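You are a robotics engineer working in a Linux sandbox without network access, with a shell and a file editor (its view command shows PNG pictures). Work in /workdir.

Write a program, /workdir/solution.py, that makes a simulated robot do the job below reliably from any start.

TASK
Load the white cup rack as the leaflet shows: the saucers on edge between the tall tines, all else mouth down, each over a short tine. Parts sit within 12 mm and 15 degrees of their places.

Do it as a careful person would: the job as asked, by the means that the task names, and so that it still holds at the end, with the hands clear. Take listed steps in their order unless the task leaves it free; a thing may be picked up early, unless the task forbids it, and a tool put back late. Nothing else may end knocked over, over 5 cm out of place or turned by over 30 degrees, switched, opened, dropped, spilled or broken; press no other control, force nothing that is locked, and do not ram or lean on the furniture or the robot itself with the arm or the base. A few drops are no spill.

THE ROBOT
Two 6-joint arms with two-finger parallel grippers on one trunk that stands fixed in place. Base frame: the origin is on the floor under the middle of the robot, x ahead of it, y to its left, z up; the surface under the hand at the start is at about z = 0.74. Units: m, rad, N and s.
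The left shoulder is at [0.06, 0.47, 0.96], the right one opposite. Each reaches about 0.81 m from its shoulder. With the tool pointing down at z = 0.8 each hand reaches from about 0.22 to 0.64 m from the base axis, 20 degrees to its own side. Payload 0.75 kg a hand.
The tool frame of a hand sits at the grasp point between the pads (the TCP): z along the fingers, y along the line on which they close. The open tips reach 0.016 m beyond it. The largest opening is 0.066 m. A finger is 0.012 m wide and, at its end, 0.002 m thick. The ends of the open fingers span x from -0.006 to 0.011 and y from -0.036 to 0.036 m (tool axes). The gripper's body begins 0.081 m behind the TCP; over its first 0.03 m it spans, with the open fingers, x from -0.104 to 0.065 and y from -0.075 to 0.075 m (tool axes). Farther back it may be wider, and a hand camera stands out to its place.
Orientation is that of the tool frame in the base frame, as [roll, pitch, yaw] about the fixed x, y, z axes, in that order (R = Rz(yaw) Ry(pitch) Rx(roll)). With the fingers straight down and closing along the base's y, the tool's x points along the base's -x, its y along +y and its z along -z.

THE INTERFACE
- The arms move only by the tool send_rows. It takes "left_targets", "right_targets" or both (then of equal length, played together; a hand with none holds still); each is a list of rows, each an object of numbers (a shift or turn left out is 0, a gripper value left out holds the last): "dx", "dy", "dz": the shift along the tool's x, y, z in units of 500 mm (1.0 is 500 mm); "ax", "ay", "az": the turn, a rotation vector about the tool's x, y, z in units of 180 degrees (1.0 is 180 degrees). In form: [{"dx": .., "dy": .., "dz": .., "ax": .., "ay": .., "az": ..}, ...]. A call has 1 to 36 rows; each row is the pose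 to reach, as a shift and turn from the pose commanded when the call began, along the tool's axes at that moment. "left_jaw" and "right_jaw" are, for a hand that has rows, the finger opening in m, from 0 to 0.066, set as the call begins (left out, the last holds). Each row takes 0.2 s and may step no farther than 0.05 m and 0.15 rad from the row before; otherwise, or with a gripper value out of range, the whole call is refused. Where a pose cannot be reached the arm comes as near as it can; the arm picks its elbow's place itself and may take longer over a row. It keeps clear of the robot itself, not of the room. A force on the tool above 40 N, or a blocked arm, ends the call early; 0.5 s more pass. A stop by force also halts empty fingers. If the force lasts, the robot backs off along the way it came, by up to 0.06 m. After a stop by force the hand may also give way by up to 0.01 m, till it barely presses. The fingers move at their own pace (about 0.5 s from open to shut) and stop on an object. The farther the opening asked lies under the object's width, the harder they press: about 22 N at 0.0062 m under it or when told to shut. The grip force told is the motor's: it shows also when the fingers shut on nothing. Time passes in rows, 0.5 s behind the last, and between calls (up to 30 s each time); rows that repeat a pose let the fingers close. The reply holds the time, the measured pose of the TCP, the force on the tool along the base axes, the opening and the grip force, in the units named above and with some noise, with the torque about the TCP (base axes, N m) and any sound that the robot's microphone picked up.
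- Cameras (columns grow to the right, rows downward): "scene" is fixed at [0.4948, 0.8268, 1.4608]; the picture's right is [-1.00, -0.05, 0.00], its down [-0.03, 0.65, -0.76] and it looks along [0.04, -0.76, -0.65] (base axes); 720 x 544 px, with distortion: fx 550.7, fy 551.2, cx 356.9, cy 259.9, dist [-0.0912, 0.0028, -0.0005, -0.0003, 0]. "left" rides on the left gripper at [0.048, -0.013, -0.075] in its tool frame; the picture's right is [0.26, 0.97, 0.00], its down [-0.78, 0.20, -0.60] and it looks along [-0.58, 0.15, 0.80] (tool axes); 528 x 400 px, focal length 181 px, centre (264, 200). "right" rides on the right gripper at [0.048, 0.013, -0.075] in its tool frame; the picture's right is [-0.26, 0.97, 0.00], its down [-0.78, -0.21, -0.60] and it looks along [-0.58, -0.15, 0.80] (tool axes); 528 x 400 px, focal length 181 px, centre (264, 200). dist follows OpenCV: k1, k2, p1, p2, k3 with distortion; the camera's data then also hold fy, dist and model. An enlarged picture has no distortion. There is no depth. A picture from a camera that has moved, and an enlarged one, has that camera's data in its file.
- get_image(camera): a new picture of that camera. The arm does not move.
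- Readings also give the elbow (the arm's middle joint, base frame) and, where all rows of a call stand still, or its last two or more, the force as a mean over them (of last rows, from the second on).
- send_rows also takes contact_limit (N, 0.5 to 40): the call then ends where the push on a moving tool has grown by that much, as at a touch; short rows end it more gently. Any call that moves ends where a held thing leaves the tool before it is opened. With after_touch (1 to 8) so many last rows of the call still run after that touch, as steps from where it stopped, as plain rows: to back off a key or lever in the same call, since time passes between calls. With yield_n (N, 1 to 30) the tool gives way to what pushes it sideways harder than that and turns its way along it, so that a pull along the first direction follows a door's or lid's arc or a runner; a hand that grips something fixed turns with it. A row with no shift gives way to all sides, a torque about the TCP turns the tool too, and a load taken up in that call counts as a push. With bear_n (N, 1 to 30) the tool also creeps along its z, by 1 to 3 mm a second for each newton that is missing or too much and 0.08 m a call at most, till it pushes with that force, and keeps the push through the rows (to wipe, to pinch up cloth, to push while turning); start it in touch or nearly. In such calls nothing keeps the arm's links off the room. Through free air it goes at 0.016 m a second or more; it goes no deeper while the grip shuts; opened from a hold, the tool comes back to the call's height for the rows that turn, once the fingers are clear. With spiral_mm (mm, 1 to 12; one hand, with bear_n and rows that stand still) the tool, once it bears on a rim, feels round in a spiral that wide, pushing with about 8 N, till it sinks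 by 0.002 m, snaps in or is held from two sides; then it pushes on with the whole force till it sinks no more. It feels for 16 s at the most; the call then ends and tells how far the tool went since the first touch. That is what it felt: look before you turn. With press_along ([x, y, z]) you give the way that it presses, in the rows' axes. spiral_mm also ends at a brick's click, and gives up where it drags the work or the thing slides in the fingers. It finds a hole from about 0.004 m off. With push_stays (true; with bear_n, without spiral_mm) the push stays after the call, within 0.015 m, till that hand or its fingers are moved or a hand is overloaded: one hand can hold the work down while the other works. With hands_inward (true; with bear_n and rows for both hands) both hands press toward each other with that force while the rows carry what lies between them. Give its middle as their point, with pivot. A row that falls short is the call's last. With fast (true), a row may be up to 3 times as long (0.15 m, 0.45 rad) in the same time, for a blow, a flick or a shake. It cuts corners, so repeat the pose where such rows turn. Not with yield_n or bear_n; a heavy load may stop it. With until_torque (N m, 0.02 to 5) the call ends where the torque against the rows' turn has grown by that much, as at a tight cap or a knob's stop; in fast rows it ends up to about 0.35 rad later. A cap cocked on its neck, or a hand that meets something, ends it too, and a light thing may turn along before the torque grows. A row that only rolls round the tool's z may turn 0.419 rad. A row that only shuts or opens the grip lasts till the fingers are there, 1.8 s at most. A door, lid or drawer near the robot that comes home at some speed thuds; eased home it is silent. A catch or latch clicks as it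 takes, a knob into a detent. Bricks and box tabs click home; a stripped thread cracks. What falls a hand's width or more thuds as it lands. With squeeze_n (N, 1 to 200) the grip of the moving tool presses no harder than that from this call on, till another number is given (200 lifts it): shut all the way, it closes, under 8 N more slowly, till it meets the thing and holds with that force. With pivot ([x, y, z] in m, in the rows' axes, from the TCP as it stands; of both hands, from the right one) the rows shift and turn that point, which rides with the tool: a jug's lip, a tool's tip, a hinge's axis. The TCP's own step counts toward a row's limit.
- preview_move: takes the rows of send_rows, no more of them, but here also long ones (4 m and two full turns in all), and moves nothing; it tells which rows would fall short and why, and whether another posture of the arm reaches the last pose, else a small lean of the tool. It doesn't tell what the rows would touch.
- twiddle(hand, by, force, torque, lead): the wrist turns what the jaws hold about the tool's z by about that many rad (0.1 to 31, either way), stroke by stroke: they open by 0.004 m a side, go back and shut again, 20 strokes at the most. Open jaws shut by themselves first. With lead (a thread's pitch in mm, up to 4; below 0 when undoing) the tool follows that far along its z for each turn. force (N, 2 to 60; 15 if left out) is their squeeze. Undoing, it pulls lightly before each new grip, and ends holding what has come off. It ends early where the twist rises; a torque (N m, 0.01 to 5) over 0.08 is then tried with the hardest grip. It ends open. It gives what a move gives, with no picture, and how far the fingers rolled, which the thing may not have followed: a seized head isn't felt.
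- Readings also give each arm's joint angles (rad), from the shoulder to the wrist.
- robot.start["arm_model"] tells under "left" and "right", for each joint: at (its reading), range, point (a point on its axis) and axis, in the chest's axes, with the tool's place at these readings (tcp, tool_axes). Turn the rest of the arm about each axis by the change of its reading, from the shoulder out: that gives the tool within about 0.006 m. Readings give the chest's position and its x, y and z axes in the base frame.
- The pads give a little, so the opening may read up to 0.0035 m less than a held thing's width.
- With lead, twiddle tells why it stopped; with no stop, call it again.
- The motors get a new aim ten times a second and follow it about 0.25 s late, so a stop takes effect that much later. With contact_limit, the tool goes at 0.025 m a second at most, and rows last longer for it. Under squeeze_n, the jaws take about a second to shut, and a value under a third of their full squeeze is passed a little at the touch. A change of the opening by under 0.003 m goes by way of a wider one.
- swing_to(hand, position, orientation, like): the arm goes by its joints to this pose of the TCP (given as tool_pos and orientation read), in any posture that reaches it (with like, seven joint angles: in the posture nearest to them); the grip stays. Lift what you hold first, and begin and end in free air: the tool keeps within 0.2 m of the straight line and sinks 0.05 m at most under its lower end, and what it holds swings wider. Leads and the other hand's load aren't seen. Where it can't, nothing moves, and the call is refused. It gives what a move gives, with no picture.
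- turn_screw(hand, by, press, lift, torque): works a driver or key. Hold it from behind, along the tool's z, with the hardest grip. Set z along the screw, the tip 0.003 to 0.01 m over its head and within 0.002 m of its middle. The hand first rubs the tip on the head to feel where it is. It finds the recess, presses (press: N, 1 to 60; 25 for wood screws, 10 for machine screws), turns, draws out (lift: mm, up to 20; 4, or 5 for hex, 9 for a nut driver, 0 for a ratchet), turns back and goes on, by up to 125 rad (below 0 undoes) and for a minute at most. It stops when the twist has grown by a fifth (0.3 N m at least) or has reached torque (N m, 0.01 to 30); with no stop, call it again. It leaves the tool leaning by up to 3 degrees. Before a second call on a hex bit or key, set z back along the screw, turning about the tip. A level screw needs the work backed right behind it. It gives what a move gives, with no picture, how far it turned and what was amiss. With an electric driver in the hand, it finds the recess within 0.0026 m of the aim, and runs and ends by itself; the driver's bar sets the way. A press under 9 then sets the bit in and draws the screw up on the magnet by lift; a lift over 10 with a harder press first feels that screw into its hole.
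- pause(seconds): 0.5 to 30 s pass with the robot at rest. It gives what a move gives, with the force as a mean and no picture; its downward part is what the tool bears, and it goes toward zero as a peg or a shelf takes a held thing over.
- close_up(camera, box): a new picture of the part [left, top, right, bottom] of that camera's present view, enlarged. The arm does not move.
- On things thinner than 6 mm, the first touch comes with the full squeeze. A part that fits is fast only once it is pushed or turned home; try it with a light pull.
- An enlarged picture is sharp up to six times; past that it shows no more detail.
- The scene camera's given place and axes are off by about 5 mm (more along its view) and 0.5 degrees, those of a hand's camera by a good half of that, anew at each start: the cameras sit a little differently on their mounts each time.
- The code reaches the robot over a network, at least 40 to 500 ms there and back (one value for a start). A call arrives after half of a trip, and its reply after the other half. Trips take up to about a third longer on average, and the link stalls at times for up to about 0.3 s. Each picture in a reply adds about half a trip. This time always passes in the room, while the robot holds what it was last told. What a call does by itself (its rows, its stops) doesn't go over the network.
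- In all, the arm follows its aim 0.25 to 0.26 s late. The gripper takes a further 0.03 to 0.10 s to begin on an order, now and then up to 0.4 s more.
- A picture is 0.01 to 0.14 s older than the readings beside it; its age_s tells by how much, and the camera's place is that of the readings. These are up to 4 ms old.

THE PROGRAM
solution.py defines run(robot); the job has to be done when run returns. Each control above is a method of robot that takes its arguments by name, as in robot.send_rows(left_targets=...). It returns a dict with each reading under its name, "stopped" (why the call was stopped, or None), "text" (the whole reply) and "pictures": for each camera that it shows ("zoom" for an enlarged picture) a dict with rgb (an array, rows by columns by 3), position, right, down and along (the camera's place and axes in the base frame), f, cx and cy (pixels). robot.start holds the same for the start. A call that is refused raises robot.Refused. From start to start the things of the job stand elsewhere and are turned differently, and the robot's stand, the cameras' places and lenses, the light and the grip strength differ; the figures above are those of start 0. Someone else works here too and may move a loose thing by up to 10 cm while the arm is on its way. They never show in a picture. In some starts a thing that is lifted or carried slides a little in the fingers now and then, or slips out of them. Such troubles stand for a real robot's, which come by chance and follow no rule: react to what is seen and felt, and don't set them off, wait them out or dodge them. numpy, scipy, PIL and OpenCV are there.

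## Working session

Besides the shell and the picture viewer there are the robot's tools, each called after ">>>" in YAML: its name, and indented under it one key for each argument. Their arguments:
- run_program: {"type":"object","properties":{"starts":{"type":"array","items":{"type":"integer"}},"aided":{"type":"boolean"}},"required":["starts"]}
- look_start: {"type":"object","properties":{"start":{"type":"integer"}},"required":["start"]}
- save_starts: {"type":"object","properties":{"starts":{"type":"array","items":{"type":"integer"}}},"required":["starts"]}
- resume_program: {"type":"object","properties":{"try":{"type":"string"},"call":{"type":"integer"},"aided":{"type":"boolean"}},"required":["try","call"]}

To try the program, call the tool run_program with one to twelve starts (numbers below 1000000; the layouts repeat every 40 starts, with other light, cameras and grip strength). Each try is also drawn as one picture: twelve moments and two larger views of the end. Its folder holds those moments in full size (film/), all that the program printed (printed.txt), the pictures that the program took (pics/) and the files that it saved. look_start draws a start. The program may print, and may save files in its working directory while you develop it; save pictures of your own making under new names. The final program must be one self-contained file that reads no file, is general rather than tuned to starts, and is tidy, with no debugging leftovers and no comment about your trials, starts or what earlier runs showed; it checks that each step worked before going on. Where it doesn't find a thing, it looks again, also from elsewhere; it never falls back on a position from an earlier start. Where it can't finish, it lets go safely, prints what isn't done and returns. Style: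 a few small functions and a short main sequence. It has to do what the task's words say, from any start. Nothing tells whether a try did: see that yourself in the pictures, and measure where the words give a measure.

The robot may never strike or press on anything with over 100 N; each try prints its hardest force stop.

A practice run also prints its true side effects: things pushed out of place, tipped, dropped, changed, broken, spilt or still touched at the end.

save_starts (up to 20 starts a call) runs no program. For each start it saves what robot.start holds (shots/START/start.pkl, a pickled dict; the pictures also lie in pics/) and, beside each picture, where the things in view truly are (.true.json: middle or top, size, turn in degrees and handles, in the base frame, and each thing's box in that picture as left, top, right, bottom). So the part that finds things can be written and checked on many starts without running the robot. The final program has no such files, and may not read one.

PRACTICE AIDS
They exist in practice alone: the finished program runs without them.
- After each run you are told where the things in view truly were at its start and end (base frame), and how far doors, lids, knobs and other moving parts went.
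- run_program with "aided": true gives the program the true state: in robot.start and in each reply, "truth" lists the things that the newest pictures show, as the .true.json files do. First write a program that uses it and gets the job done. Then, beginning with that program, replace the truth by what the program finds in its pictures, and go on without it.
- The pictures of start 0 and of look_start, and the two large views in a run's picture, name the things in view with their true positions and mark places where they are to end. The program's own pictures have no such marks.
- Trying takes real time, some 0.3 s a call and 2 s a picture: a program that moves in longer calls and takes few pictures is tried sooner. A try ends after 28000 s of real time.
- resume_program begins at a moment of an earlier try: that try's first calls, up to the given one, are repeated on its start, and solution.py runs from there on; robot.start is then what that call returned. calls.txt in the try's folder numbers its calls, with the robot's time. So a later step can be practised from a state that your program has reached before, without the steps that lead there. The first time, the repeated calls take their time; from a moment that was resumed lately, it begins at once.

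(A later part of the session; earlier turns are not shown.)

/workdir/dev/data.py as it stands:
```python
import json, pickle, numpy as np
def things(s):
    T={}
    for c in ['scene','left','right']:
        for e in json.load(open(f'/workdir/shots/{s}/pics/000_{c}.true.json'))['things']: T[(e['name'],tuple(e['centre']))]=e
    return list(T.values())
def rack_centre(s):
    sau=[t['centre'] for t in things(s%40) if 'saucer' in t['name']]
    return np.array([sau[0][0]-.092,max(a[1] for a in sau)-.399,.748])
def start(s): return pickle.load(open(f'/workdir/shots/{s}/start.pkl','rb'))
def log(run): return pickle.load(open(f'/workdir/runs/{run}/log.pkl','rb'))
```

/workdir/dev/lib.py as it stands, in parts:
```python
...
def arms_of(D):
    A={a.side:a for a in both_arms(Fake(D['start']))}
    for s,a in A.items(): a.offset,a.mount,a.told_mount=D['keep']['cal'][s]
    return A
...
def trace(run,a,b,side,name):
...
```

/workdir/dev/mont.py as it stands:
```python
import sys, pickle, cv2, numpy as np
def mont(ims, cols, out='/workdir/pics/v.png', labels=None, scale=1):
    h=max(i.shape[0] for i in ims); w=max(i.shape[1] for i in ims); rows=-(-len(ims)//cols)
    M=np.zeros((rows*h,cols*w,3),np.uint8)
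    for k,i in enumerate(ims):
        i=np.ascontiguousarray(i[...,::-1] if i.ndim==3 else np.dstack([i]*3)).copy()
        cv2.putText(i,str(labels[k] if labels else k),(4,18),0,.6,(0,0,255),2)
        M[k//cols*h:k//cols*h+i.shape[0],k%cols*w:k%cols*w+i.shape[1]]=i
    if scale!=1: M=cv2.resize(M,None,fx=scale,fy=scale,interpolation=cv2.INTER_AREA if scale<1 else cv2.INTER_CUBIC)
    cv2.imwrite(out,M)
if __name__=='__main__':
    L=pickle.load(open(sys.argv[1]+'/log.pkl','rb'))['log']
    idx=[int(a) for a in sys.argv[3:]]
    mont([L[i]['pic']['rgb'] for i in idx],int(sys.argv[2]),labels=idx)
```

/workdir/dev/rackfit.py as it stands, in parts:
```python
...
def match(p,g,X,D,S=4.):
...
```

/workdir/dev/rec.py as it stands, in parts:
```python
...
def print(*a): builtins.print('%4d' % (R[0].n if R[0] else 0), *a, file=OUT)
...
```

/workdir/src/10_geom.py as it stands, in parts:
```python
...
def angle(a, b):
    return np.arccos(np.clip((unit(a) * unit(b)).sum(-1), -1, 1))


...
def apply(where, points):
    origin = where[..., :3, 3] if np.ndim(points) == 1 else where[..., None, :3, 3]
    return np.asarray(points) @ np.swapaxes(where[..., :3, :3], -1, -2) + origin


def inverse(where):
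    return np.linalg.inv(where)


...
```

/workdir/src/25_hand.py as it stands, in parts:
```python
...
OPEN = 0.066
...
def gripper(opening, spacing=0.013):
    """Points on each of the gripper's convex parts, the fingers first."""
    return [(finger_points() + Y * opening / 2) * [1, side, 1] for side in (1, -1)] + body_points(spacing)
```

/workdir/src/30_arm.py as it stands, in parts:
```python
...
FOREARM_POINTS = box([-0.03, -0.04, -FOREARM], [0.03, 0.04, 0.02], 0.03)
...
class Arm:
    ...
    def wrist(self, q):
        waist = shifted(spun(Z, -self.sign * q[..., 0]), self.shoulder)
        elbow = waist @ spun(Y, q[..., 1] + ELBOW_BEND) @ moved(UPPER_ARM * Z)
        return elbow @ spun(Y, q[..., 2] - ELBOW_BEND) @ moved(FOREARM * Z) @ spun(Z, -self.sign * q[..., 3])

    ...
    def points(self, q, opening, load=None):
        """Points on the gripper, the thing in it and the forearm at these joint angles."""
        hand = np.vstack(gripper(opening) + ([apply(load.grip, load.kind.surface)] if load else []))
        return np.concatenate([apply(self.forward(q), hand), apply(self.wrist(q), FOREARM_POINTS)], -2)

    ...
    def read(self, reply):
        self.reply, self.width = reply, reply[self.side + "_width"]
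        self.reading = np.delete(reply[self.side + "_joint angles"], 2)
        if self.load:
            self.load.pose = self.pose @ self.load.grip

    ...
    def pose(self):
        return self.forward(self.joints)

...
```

View /workdir/pics/v.png

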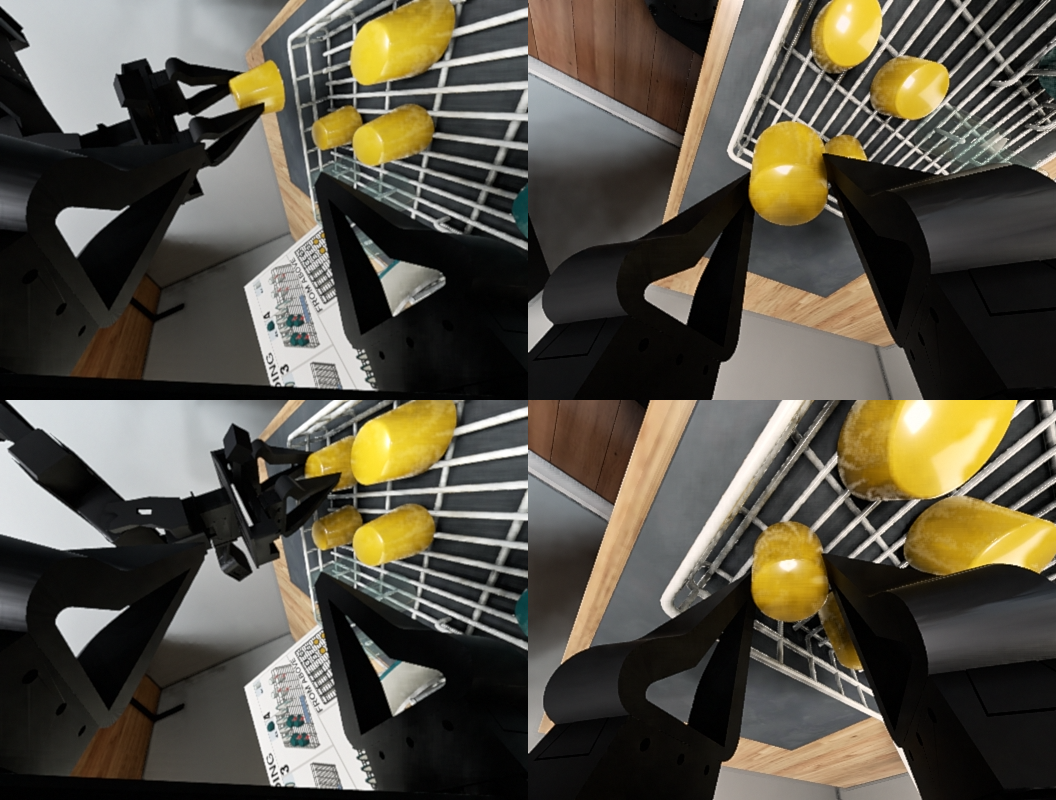

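```bash
cd /workdir && export OMP_NUM_THREADS=1 OPENBLAS_NUM_THREADS=1 && cat > /tmp/a.py <<'EOF'
exec(open('/workdir/dev/lib.py').read())
run='026_start80'
D=data.log(run); AA=arms_of(D); rk=inverse(D['keep']['rack']); A=AA['right']
for n in range(532,572):
    nm,k,o=D['log'][n-1]
    if 'right_joint angles' in o and nm in('send_rows','swing_to'):
        for B in AA.values(): B.read(o)
        print(n,nm[:4],'%.0f'%o['t'],[a[0] for a in k if 'jaw' in a],(apply(rk,A.pose[:3,3])*1000).round(),A.reading.round(2),o['right_force'],(o['stopped'] or '')[:18],'L',(apply(rk,AA['left'].pose[:3,3])*1000).round())
# z force in settle calls
F=[]
for r in sorted(glob.glob('/workdir/runs/02[456]_start*')):
    D=data.log(r.split('/')[-1])
    S=D['keep']['settle']
    for n,(nm,k,o) in enumerate(D['log'],1):
        if nm=='send_rows' and not o['stopped']:
            for s in('left','right'):
                F.append((o[s+'_force'][2],r[-11:],n,s,o[s+'_joint angles'][3],o[s+'_tool_pos'][2]))
z=np.array([f[0] for f in F]); print(len(z),np.percentile(z,[1,50,99,99.9]))
for f in sorted(F,reverse=True)[:45]: print(f,end='; ')
EOF
python3 /tmp/a.py
```

```text
532 send 1388 ['l'] [-83. -34. 133.] [ 0.64  0.82  1.52  1.99  0.99 -2.41] [-7.6, -4.8, 4.8]  L [-236.  356.  313.]
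533 send 1396 [] [  67. -119.  212.] [0.52 0.85 0.69 0.49 1.08 2.02] [-13.8, -7.1, -2.5]  L [-237.  357.  313.]
534 send 1399 [] [  96. -147.  148.] [0.5  0.98 0.61 0.32 1.08 2.54] [7.6, 4.5, 5.3]  L [-237.  357.  313.]
535 send 1404 ['l'] [  96. -148.  147.] [0.5  0.98 0.61 0.32 1.08 2.54] [-2.5, -1.3, 3.1]  L [ 44. -46. 220.]
538 send 1413 ['l'] [  96. -148.  142.] [0.5  0.99 0.61 0.32 1.08 2.54] [-30.3, -16.1, -3.5]  L [-236.  355.  314.]
539 send 1419 [] [  95. -146.  138.] [ 0.56  0.99  0.6   0.08  1.07 -0.27] [-17.5, -10.5, -3.8] stopped in row 26  L [-238.  355.  313.]
540 send 1421 ['l'] [  95. -147.  138.] [ 0.56  0.99  0.6   0.08  1.07 -0.27] [-14.4, -9.1, -4.0]  L [-238.  355.  313.]
541 send 1422 ['r'] [  95. -146.  139.] [ 0.56  0.99  0.6   0.08  1.07 -0.27] [-13.6, -8.4, -3.5]  L [-238.  356.  313.]
542 send 1424 ['l'] [  96. -146.  140.] [ 0.56  0.99  0.59  0.08  1.07 -0.27] [-10.3, -5.7, -1.7]  L [-235.  355.  313.]
543 swin 1425 [] [  96. -146.  140.] [ 0.56  0.99  0.59  0.08  1.07 -0.27] [-9.3, -5.4, -1.9]  L [-235.  355.  314.]
544 swin 1426 [] [  95. -147.  132.] [ 0.56  1.    0.59  0.08  1.07 -0.27] [3.9, 2.0, 4.2]  L [-235.  354.  314.]
545 send 1430 [] [  93. -147.  133.] [ 0.59  0.99  0.61  0.    1.07 -1.1 ] [-2.3, -1.1, -0.9] stopped in row 10  L [-235.  355.  314.]
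546 send 1431 ['l'] [  93. -147.  132.] [ 0.58  0.99  0.61  0.    1.07 -1.1 ] [-2.6, -1.5, -0.9]  L [-235.  355.  314.]
547 send 1433 ['r'] [  93. -147.  132.] [ 0.58  0.99  0.61  0.    1.07 -1.1 ] [-3.0, -1.5, -0.7]  L [-235.  355.  314.]
548 send 1434 ['l'] [  93. -147.  132.] [ 0.58  0.99  0.61  0.    1.07 -1.1 ] [-3.2, -2.0, -0.2]  L [-235.  354.  314.]
549 swin 1436 [] [  93. -147.  132.] [ 0.58  0.99  0.61  0.    1.07 -1.1 ] [-2.7, -1.0, -1.3]  L [-236.  354.  314.]
550 swin 1437 [] [  92. -148.  126.] [ 0.58  1.    0.63  0.    1.06 -1.1 ] [7.9, 4.6, 5.2]  L [-236.  354.  314.]
551 send 1440 [] [  92. -147.  132.] [ 0.6   0.99  0.62 -0.05  1.06 -1.75] [-12.6, -8.9, -3.6] stopped in row 8 ( L [-236.  354.  314.]
552 send 1441 ['l'] [  92. -147.  132.] [ 0.6   0.99  0.62 -0.05  1.07 -1.74] [-12.3, -7.8, -2.5]  L [-236.  354.  314.]
553 send 1443 ['r'] [  92. -147.  132.] [ 0.6   0.99  0.62 -0.05  1.07 -1.74] [-10.0, -7.1, -2.9]  L [-236.  354.  314.]
554 send 1445 ['l'] [  92. -147.  132.] [ 0.6   0.99  0.62 -0.05  1.07 -1.74] [-8.8, -5.8, -2.6]  L [-236.  354.  314.]
555 swin 1446 [] [  92. -147.  133.] [ 0.6   0.99  0.62 -0.05  1.07 -1.74] [-8.8, -5.0, -1.3]  L [-235.  354.  314.]
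556 swin 1447 [] [  91. -147.  126.] [ 0.6   1.    0.62 -0.05  1.06 -1.74] [0.1, -0.5, 3.2]  L [-235.  354.  314.]
557 send 1451 [] [  95. -144.  149.] [ 0.62  0.98  0.6  -0.13  1.07 -2.69] [-25.8, -19.1, -4.5] stopped in row 11  L [-236.  354.  313.]
558 send 1452 ['l'] [  95. -144.  148.] [ 0.62  0.98  0.6  -0.13  1.07 -2.69] [-22.9, -17.2, -3.0]  L [-236.  354.  313.]
559 send 1454 ['r'] [  95. -144.  148.] [ 0.62  0.98  0.6  -0.13  1.07 -2.69] [-19.9, -14.9, -2.9]  L [-236.  354.  313.]
560 send 1456 ['l'] [  95. -144.  149.] [ 0.62  0.98  0.6  -0.13  1.07 -2.69] [-17.8, -13.2, -3.2]  L [-236.  354.  313.]
561 swin 1457 [] [  95. -144.  149.] [ 0.62  0.98  0.6  -0.13  1.08 -2.69] [-15.8, -11.7, -1.8]  L [-235.  354.  314.]
562 swin 1458 [] [  94. -145.  140.] [ 0.62  0.99  0.6  -0.13  1.07 -2.69] [-10.6, -8.1, 0.6]  L [-236.  354.  314.]
563 send 1460 [] [  92. -146.  138.] [ 0.62  0.98  0.62 -0.13  1.07 -2.7 ] [-22.0, -15.3, -4.4] stopped in row 4 ( L [-236.  354.  314.]
564 send 1462 ['l'] [  92. -145.  138.] [ 0.62  0.99  0.62 -0.13  1.07 -2.7 ] [-19.5, -14.3, -2.8]  L [-236.  355.  314.]
565 send 1463 ['r'] [  92. -145.  138.] [ 0.62  0.99  0.61 -0.13  1.07 -2.7 ] [-16.0, -12.3, -2.9]  L [-236.  355.  314.]
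566 send 1465 ['l'] [  92. -145.  138.] [ 0.62  0.99  0.61 -0.13  1.07 -2.7 ] [-15.0, -9.7, -2.4]  L [-236.  355.  314.]
567 swin 1466 [] [  92. -145.  138.] [ 0.62  0.99  0.61 -0.13  1.07 -2.7 ] [-12.6, -9.3, -1.9]  L [-236.  354.  314.]
568 swin 1467 [] [  91. -146.  133.] [ 0.62  0.99  0.62 -0.13  1.07 -2.7 ] [6.7, 3.5, 5.4]  L [-236.  354.  314.]
569 send 1470 [] [  92. -145.  135.] [ 0.62  0.99  0.62 -0.13  1.06 -2.7 ] [-1.5, -0.5, -8.9]  L [-236.  354.  314.]
570 send 1478 ['l'] [  93. -144.  141.] [ 0.62  0.98  0.61 -0.13  1.06 -2.7 ] [13.9, 10.2, -3.9]  L [-28. -76. 141.]
36396 [-9.8    1.7    7.405 11.9  ]
(28.2, '024_start57', 277, 'left', 1.656, 0.8914); (27.4, '026_start80', 887, 'right', 1.248, 0.7992); (26.5, '026_start80', 1209, 'left', 1.272, 0.8325); (26.3, '026_start80', 888, 'right', 1.26, 0.7967); (25.9, '026_start80', 886, 'right', 1.234, 0.7998); (25.9, '024_start57', 283, 'left', 1.653, 0.8911); (25.9, '024_start46', 377, 'right', 1.454, 0.8261); (25.6, '024_start57', 282, 'left', 1.655, 0.8912); (25.1, '024_start57', 284, 'left', 1.653, 0.8911); (24.9, '026_start80', 1210, 'left', 1.377, 0.8008); (23.8, '024_start46', 385, 'right', 1.449, 0.8175); (23.7, '024_start57', 285, 'left', 1.651, 0.891); (23.3, '024_start57', 289, 'left', 1.649, 0.8906); (23.1, '026_start80', 1208, 'left', 1.302, 0.8368); (23.0, '024_start57', 290, 'left', 1.649, 0.8905); (23.0, '024_start57', 286, 'left', 1.651, 0.8907); (21.9, '024_start57', 293, 'left', 1.648, 0.8901); (20.9, '026_start80', 885, 'right', 1.22, 0.8); (19.2, '026_start80', 1207, 'left', 1.281, 0.8378); (18.7, '026_start80', 1211, 'left', 1.37, 0.7998); (17.0, '026_start90', 120, 'right', 0.763, 0.8964); (17.0, '026_start80', 1212, 'left', 1.353, 0.7994); (17.0, '026_start80', 1206, 'left', 1.258, 0.8378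); (16.4, '026_start94', 923, 'right', 1.464, 0.7942); (16.4, '026_start80', 884, 'right', 1.201, 0.8003); (16.1, '026_start94', 921, 'right', 1.464, 0.7942); (15.6, '026_start94', 922, 'right', 1.464, 0.794); (15.6, '026_start90', 121, 'right', 0.764, 0.8964); (15.5, '026_start90', 122, 'right', 0.764, 0.8963); (15.3, '026_start80', 1205, 'left', 1.234, 0.8382); (13.7, '026_start80', 1213, 'left', 1.34, 0.7995); (12.8, '026_start94', 920, 'right', 1.463, 0.7944); (12.5, '025_start79', 246, 'left', 1.091, 0.8627); (12.5, '025_start69', 767, 'right', 1.641, 0.7965); (12.5, '024_start56', 514, 'right', 0.827, 0.808); (12.0, '025_start69', 234, 'left', 0.859, 0.8666); (11.9, '026_start83', 101, 'right', 1.272, 0.9195); (11.9, '025_start69', 620, 'right', 1.457, 0.8088); (11.9, '025_start68', 570, 'right', 0.749, 0.8128); (11.8, '026_start87', 459, 'right', 1.176, 0.8094); (11.7, '024_start59', 363, 'left', 1.813, 0.7877); (11.6, '025_start76', 511, 'right', 1.073, 0.8084); (11.6, '025_start63', 817, 'right', 1.347, 0.795); (11.5, '025_start76', 567, 'right', 1.1, 0.8082); (11.5, '024_start56', 590, 'right', 1.297, 1.3094); 
```

```bash
cd /workdir && export OMP_NUM_THREADS=1 OPENBLAS_NUM_THREADS=1 && sed -n 6,24p runs/026_start83/out.txt | cut -c1-200; sed -n 6,26p runs/026_start90/out.txt | cut -c1-200; cat > /tmp/a.py <<'EOF'
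exec(open('/workdir/dev/lib.py').read())
trace('026_start83',97,104,'right','saucer')
trace('026_start90',110,123,'right','saucer')
EOF
python3 /tmp/a.py | grep -v " get_\| clos"
```

```text
  79 ==== load saucer [74.3 12.5 69. ] t 220
  85 scan aucer [ 88. 353.  60.] 0.51 t88; aucer [ 89. 307.  57.] 0.51 t90; aucer [ 89. 261.  58.] 0.44 t89; aucer [ 89. 400.  56.] 0.55 t88;
  88   refined [-0.  -0.3  0.5 -0.  -0.   0.2] fit 0.46 true-est [ 2.  -0.  -0.8] tilt true 89 est 88 yaw -90
  92   before closing left true-est [-1.7 -0.3  1.2](tool) tilt true 89 est 88 yaw -90
  93   closed left w 4.1 r40 z1.6 slant 2 lean -12 tool tilt 15 true-est [-1.8 -2.7  1.2](tool) tilt true 88 est 88 yaw -88
  94  handover
  98   check left w 4.1 moved [-2.3 -4.5  1.9 -0.2 27.7  8.9] r42 z-0.9 slant 7 lean -13 fit 0.67 true-est [2.6 0.3 0.4](tool) tilt true 102 est 103 yaw -40
 102     approach missed [ 7.3 -5.6 13.7] [ 5.9 -9.5 -2.9  0.5 -0.8 -1.5] force [6.7, -11.0, 8.7] q2 1.26
 102 something is in the right hand's way
 107  handover
 111   check left w 4.1 moved [ 0.7  1.   1.  -0.1 -1.9  0.1] r42 z-2.0 slant 6 lean -13 fit 0.67 true-est [2.1 0.5 0.5](tool) tilt true 101 est 103 yaw -40
 116   before closing right true-est [0.6 0.1 2.1](tool) tilt true 101 est 103 yaw -40
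 117   closed right w 4.5 r40 z1.7 slant 31 lean -10 tool tilt 41 true-est [ 0.7 -3.9  1.6](tool) tilt true 101 est 103 yaw -42
 120  put
 124   check right w 4.5 moved [ 1.7 -0.4 -0.1  0.2  1.4  0.4] r41 z0.8 slant 33 lean -11 fit 0.39 true-est [-0.6  0.1 -0.1](tool) tilt true 89 est 90 yaw 0
 127     approach missed [-0.8  1.  -4.5] [-0.8  1.  -4.5 -0.3  0.6 -0. ] force [-18.7, -19.9, -2.0] q2 0.82
 129     approach missed [-0.9  1.5 -5.4] [-0.3  0.9 -6.2 -0.3  0.4 -0. ] force [-8.4, -10.5, 1.2] q2 0.89
 132     approach missed [-2.3  1.9 -8.4] [-0.3  0.2 -7.2  0.1 -0.  -0. ] force [11.8, 15.4, -3.9] q2 0.98
 133     approach missed [-0.5 -1.3 -4.5] [-0.5 -1.3 -4.5  0.1  0.2 -0.1] force [1.2, 4.6, 5.3] q2 1.00
  78 ==== load saucer [74.3 12.5 69. ] t 201
  83 scan aucer [ 90. 306.  59.] 0.59 t90; aucer [ 90. 260.  59.] 0.53 t90; aucer [ 90. 354.  57.] 0.57 t92; aucer [ 90. 400.  58.] 0.56 t88;
  86   refined [0.1 0.3 6.7 0.  0.  0.4] fit 0.44 true-est [-0.5 -1.4 -3.4] tilt true 89 est 92 yaw -90
  88   refined [-0.1 -0.1  0.1  0.   0.  -0.2] fit 0.45 true-est [-0.4 -1.3 -3.5] tilt true 89 est 92 yaw -90
  89   before closing left true-est [ 1.5 -2.   2.8](tool) tilt true 89 est 92 yaw -90
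  90   closed left w 4.4 r40 z1.7 slant 1 lean -12 tool tilt 23 true-est [ 1.5 -1.4  2.6](tool) tilt true 90 est 92 yaw 97
  91  handover
  95   check left w 4.4 moved [-0.5 -0.2  1.2  0.9 17.1  4.7] r42 z0.6 slant 0 lean -13 fit 0.59 true-est [ 0.7 -0.2 -1.3](tool) tilt true 30 est 29 yaw -100
  98   before closing right true-est [-0.1  1.2  1.6](tool) tilt true 30 est 29 yaw -100
  99   closed right w 4.3 r43 z2.3 slant 16 lean -12 tool tilt 80 true-est [1.2 2.4 0.5](tool) tilt true 30 est 29 yaw -100
 102  put
 107   check right w 4.4 moved [-1.2  2.5 -0.3  0.7 32.3 -7.3] r42 z0.1 slant 16 lean -13 fit 0.44 true-est [ 0.2 -1.5  0.9](tool) tilt true 89 est 89 yaw 178
 110     approach missed [-0.6 -0.  -5.5] [-0.6 -0.  -5.5 -0.3  0.5 -0.1] force [-23.0, -26.5, -5.2] q2 0.50
 120     approach missed [-1.1  1.5  9.3] [-0.7  3.8  8.8  1.  -0.8  0.5] force [4.7, 13.0, 17.0] q2 0.77
 120 something is in the right hand's way
 124  put
 128   check right w 4.6 moved [-1.8 -0.4  0.7 -0.1 -5.   0.4] r42 z0.0 slant 17 lean -13 fit 0.45 true-est [ 0.3 -1.2  0.4](tool) tilt true 88 est 89 yaw -176
 132     approach missed [-0.1 -0.7 -5. ] [-0.1 -0.7 -5.  -0.2  0.6 -0.1] force [2.2, 4.8, 4.7] q2 0.68
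 133     approach missed [-0.7 -0.  -8. ] [-0.7 -0.  -8.  -0.3  0.7  0. ] force [22.3, 28.5, -4.6] q2 0.78
 141   letting go true-est [0.7 2.1 0.2] tilt true 90 est 90 yaw -180
 145   verified aucer [-0.5  0.6 -0.3 -0.2 -0.8 -0.1] fit 0.38 true-est [0.1 0.9 0.3] tilt true 89 est 90 yaw 179
99 send 297.0 tcp [-17.1 -75.7 210.3] w21.7 [-12.3, -13.9, 0.6] thing [  0. -20. 100.] in tool [ 30.6 -12.  120.3] tilt 101 yaw -40 {'right_jaw': 0.022}
100 send 298.5 tcp [ -3.5 -68.8 191.2] w21.7 [-8.0, -12.4, 8.3] thing [  4. -11.  87.] in tool [ 34.3 -20.6 112.5] tilt 101 yaw -39 
101 send 299.8 tcp [ -4.7 -72.9 175.6] w21.7 [8.5, -5.2, 11.9] thing [  1. -11.  80.] in tool [ 40.1 -18.6 105.1] tilt 101 yaw -39 
102 send 300.9 tcp [ -4.9 -72.6 174.6] w21.7 [6.7, -11.0, 8.7] thing [  1. -11.  80.] in tool [ 40.9 -16.3 104.1] tilt 101 yaw -39 
103 send 302.5 tcp [ -4.6 -72.4 174.8] w21.7 [5.5, -11.5, 8.3] thing [  0. -11.  80.] in tool [ 41.2 -17.7 103.8] tilt 101 yaw -39 {'left_jaw': 0.0}
104 send 304.3 tcp [ -4.2 -73.1 174.8] w33.7 [0.4, -16.3, 4.4] thing [  0. -11.  80.] in tool [ 42.3 -17.9 103.6] tilt 101 yaw -39 {'right_jaw': 0.0337}
110 send 300.6 tcp [ 48.5  14.4 195.3] w4.4 [-23.0, -26.5, -5.2] thing [ 74.  20. 154.] in tool [-7.5  7.7 47.6] tilt 89 yaw -176 
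111 send 301.8 tcp [ 49.5  12.7 164.6] w4.4 [13.8, 17.7, -3.4] thing [ 75.  18. 123.] in tool [-7.7  7.8 47.9] tilt 89 yaw -176 
112 send 302.8 tcp [ 49.8  12.5 163.7] w4.4 [17.1, 18.7, -3.5] thing [ 75.  18. 122.] in tool [-8.1  7.7 47.7] tilt 89 yaw -176 
113 send 303.9 tcp [ 49.9  12.8 163.9] w4.4 [13.5, 14.6, -2.3] thing [ 75.  18. 123.] in tool [-7.8  7.9 47. ] tilt 89 yaw -176 
114 send 304.9 tcp [ 50.2  13.  165.4] w4.4 [7.4, 6.8, -4.9] thing [ 75.  18. 123.] in tool [-9.1  8.5 47.8] tilt 89 yaw -177 
115 send 305.9 tcp [ 46.1  10.4 151.8] w4.4 [25.2, 29.4, -2.7] thing [ 72.  16. 110.] in tool [-7.8  8.2 48.2] tilt 89 yaw -176 
116 send 306.9 tcp [ 46.9   9.6 153.1] w4.4 [16.3, 19.9, -4.1] thing [ 73.  15. 111.] in tool [-7.9  8.7 48.4] tilt 89 yaw -176 
117 send 307.9 tcp [ 48.4   7.8 152.4] w4.4 [23.6, 28.3, -3.3] thing [ 74.  14. 111.] in tool [-7.9  7.8 47.8] tilt 90 yaw -175 
118 send 308.9 tcp [ 48.3   7.2 152.5] w4.3 [0.3, 0.6, -7.2] thing [ 74.  14. 111.] in tool [-7.8  7.  48.2] tilt 90 yaw -174 
119 send 310.1 tcp [ 48.    8.  145.1] w4.5 [-20.2, -21.1, 4.9] thing [ 74.  14. 104.] in tool [-7.7  7.8 47.7] tilt 90 yaw -175 
120 send 311.1 tcp [ 48.4  10.2 144.5] w4.5 [4.7, 13.0, 17.0] thing [ 74.  15. 104.] in tool [-8.   9.4 46.6] tilt 88 yaw -177 
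121 send 312.6 tcp [ 48.5  10.2 144.4] w4.5 [4.7, 12.0, 15.6] thing [ 74.  15. 104.] in tool [-8.1  9.4 46.4] tilt 88 yaw -177 {'left_jaw': 0.066}
122 send 314.0 tcp [ 48.8  10.4 146. ] w4.5 [3.0, 9.9, 15.5] thing [ 74.  15. 104.] in tool [-9.5  9.9 47.3] tilt 88 yaw -177 {'right_jaw': 0.0}
123 send 316.0 tcp [ 50.2   8.2 216.1] w4.5 [-4.0, -4.4, -10.4] thing [ 76.  14. 175.] in tool [-8.1  8.5 47.4] tilt 90 yaw -174 
```

```bash
cd /workdir && export OMP_NUM_THREADS=1 OPENBLAS_NUM_THREADS=1 && cat > /tmp/a.py <<'EOF'
exec(open('/workdir/dev/lib.py').read())
run='026_start83'
D=data.log(run); AA=arms_of(D); L,Rr=AA['left'],AA['right']; rk=inverse(D['keep']['rack'])
for n in (96,99,100,101,102,104,105):
    o=D['log'][n-1][2]
    if 'left_width' not in o: continue
    for a in AA.values(): a.read(o)
    PL=L.points(L.joints,L.width); PR=Rr.points(Rr.joints,Rr.width)
    d,i=cKDTree(PL).query(PR); j=d.argmin()
    print(n,'gap %.1f'%(1000*d.min()),'on right',(1000*apply(inverse(Rr.pose),PR[j])).round(),'on left',(1000*apply(inverse(L.pose),PL[i[j]])).round(),'L',(1000*apply(rk,L.pose[:3,3])).round(),L.reading.round(2),o['left_force'], 'axes angle',np.degrees(angle(L.pose[:3,2],Rr.pose[:3,2])).round())
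EOF
python3 /tmp/a.py; ls runs/026_start83/film | head -20; sed -n 96,104p runs/026_start83/calls.txt
```

```text
96 gap 124.2 on right [ 8. 36. 16.] on left [-15. -23. -24.] L [-23.   1. 143.] [ 0.95  0.86  0.97 -0.5   0.64  0.2 ] [0.8, 0.1, 2.9] axes angle 88.0
99 gap 3.5 on right [ 47. -16. -73.] on left [-111.  -22. -108.] L [-21.   2. 139.] [ 0.95  0.87  0.96 -0.51  0.65  0.2 ] [-5.0, 9.0, -0.9] axes angle 40.0
100 gap 4.1 on right [ 58. -26. -73.] on left [ -98.  -22. -107.] L [-18.  10. 125.] [ 0.93  0.88  0.97 -0.5   0.66  0.21] [0.6, 4.4, -4.9] axes angle 39.0
101 gap 1.2 on right [ 58.  26. -73.] on left [-111.   22.  -96.] L [-20.  10. 119.] [ 0.94  0.89  0.97 -0.5   0.66  0.2 ] [-3.8, 7.4, -6.3] axes angle 39.0
102 gap 1.9 on right [ 58.  26. -73.] on left [-111.   22.  -96.] L [-20.  10. 119.] [ 0.94  0.89  0.97 -0.5   0.66  0.2 ] [-4.4, 9.0, -5.7] axes angle 39.0
104 gap 2.0 on right [ 58.  26. -73.] on left [-111.   22.  -96.] L [-20.  10. 119.] [ 0.94  0.89  0.97 -0.5   0.66  0.2 ] [-4.7, 10.1, -6.1] axes angle 38.0
105 gap 15.0 on right [ 17. -19. -19.] on left [-111.  -22.  -96.] L [-25.   4. 121.] [ 0.95  0.89  0.97 -0.5   0.65  0.2 ] [-2.0, 2.5, -4.2] axes angle 40.0
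00_0s.png
01_54s.png
02_110s.png
03_203s.png
04_353s.png
05_549s.png
06_851s.png
07_1112s.png
08_1380s.png
09_1614s.png
10_1991s.png
11_2421s.png
96 288.1 s send_rows
97 288.4 s close_up
98 288.7 s close_up
99 297.0 s send_rows
100 298.5 s send_rows
101 299.8 s send_rows
102 300.9 s send_rows
103 302.5 s send_rows
104 304.3 s send_rows
```

```bash
cd /workdir && export OMP_NUM_THREADS=1 OPENBLAS_NUM_THREADS=1 && cat > /tmp/a.py <<'EOF'
exec(open('/workdir/dev/lib.py').read())
import re
rows=[]
for r in sorted(glob.glob('/workdir/runs/02[456]_start*')):
    run=r.split('/')[-1]; D=data.log(run); AA=arms_of(D); hand=False
    for l in open(r+'/out.txt'):
        if ' handover' in l: hand=True
        if ' put' in l or '====' in l or ' scan' in l: hand=False
        m=re.match(r' *(\d+) +closed (\w+) w ([\d.]+)',l)
        if m and hand:
            n=int(m[1]); T=AA[m[2]]; H=AA['left' if m[2]=='right' else 'right']
            o=D['log'][n-1][2]
            for a in AA.values(): a.read(o)
            op=0.022 if T.width<.02 else OPEN
            PH=apply(H.pose,np.vstack(gripper(H.width,.006))); PHo=apply(H.pose,np.vstack(gripper(op,.006)))
            PT=apply(T.pose,np.vstack(gripper(op,.006))); PTc=apply(T.pose,np.vstack(gripper(T.width,.006)))
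            t=cKDTree(PH); t2=cKDTree(PTc)
            a=[t.query(PT-b*T.pose[:3,2],distance_upper_bound=.05)[0].min() for b in np.arange(0,.091,.015)]
            b=[t2.query(PHo-b*H.pose[:3,2],distance_upper_bound=.05)[0].min() for b in np.arange(0,.091,.015)]
            fa=cKDTree(H.points(H.joints,op)).query(apply(T.wrist(T.joints),FOREARM_POINTS))[0].min(); fb=cKDTree(T.points(T.joints,op)).query(apply(H.wrist(H.joints),FOREARM_POINTS))[0].min()
            rows.append((run[-11:],n,op,np.array(a)*1000,np.array(b)*1000,1000*min(fa,fb)))
print(len(rows))
A=np.array([r[3] for r in rows]).clip(0,50); B=np.array([r[4] for r in rows]).clip(0,50)
print('final',np.percentile(A[:,0],[0,1,5,25,50])); print('way in',np.percentile(A[:,2:].min(1),[0,1,5,25,50])); print('way out',np.percentile(B[:,1:].min(1),[0,1,5,25,50])); print('forearm',np.percentile([r[5] for r in rows],[0,1,5,25]))
for r in sorted(rows,key=lambda r:min(r[3][1:].min(),r[4][1:].min()))[:22]: print(r[0],r[1],r[2],r[3].round(),r[4].round())
EOF
time python3 /tmp/a.py
```

```text
610
final [ 0.8764  2.8551  5.596  11.885  19.9843]
way in [ 0.8276 11.5261 15.1005 20.642  23.7465]
way out [ 0.0756  2.4884  9.5295 15.9591 23.6224]
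forearm [ 24.2372  54.5721  83.6477 102.4122]
026_start94 892 0.066 [ 3. 18. 23. 24. 27. 33. 42.] [ 3.  0.  0.  5. 15. 14. 19.]
026_start87 101 0.022 [11. 25. 27. 32. 37. 43. 49.] [11.  2.  1.  1.  2.  3. 12.]
025_start62 880 0.066 [ 2. 13. 21. 22. 24. 30. 38.] [ 2.  1.  1.  1.  8.  8. 10.]
025_start63 540 0.066 [ 1. 11. 22. 25. 30. 33. 39.] [ 1.  1.  2.  3.  8.  7. 12.]
024_start46 132 0.022 [21. 11.  1.  1.  1.  2. 11.] [21. 31. 35. 41. 47. inf inf]
024_start57 84 0.022 [14.  4.  1.  1.  1.  3.  7.] [14. 24. 32. 37. 43. 48. inf]
024_start56 765 0.066 [ 2. 14. 21. 23. 25. 31. 40.] [ 2.  2.  1.  1.  9.  9. 13.]
025_start69 794 0.066 [ 2. 15. 21. 22. 24. 30. 39.] [ 2.  2.  1.  1.  9.  9. 13.]
026_start82 864 0.066 [ 2. 16. 18. 21. 29. 39. 48.] [ 2.  2.  3. 11. 13. 15. 21.]
025_start69 103 0.022 [19. 11.  3.  4.  8. 20. 33.] [19. 32. 42. 49. inf inf inf]
025_start63 856 0.066 [ 3.  4.  8. 16. 24. 32. 38.] [10. 13. 20. 22. 26. 31. 38.]
026_start85 299 0.066 [ 6.  6. 10. 17. 24. 31. 37.] [14. 16. 19. 19. 20. 27. 36.]
026_start90 729 0.066 [16. 18. 20. 23. 33. 46. inf] [ 1.  6. 14. 26. 40. inf inf]
025_start77 601 0.066 [16. 20. 20. 23. 32. 43. inf] [ 2.  7. 16. 28. 29. 35. 42.]
024_start46 683 0.066 [17. 18. 18. 21. 32. 45. inf] [ 3.  7. 17. 31. 45. inf inf]
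026_start95 810 0.066 [16. 18. 18. 21. 31. 43. inf] [ 3.  7. 13. 25. 39. 48. inf]
026_start87 733 0.066 [17. 18. 18. 22. 32. 45. inf] [ 3.  7. 16. 29. 40. 45. inf]
026_start94 606 0.066 [18. 19. 20. 23. 33. 45. inf] [ 4.  7. 15. 28. 39. 44. inf]
025_start76 694 0.066 [18. 19. 19. 24. 34. 46. inf] [ 3.  7. 18. 31. 38. 44. inf]
026_start84 491 0.066 [19. 20. 21. 24. 33. 45. inf] [ 4.  8. 16. 29. 38. 43. inf]
026_start85 351 0.066 [ 7.  8. 13. 20. 27. 34. 40.] [14. 16. 20. 23. 24. 28. 37.]
024_start51 772 0.066 [18. 18. 19. 22. 32. 44. inf] [ 3.  8. 15. 28. 42. 47. inf]
real	0m15.506s
user	0m15.136s
sys	0m0.328s
```

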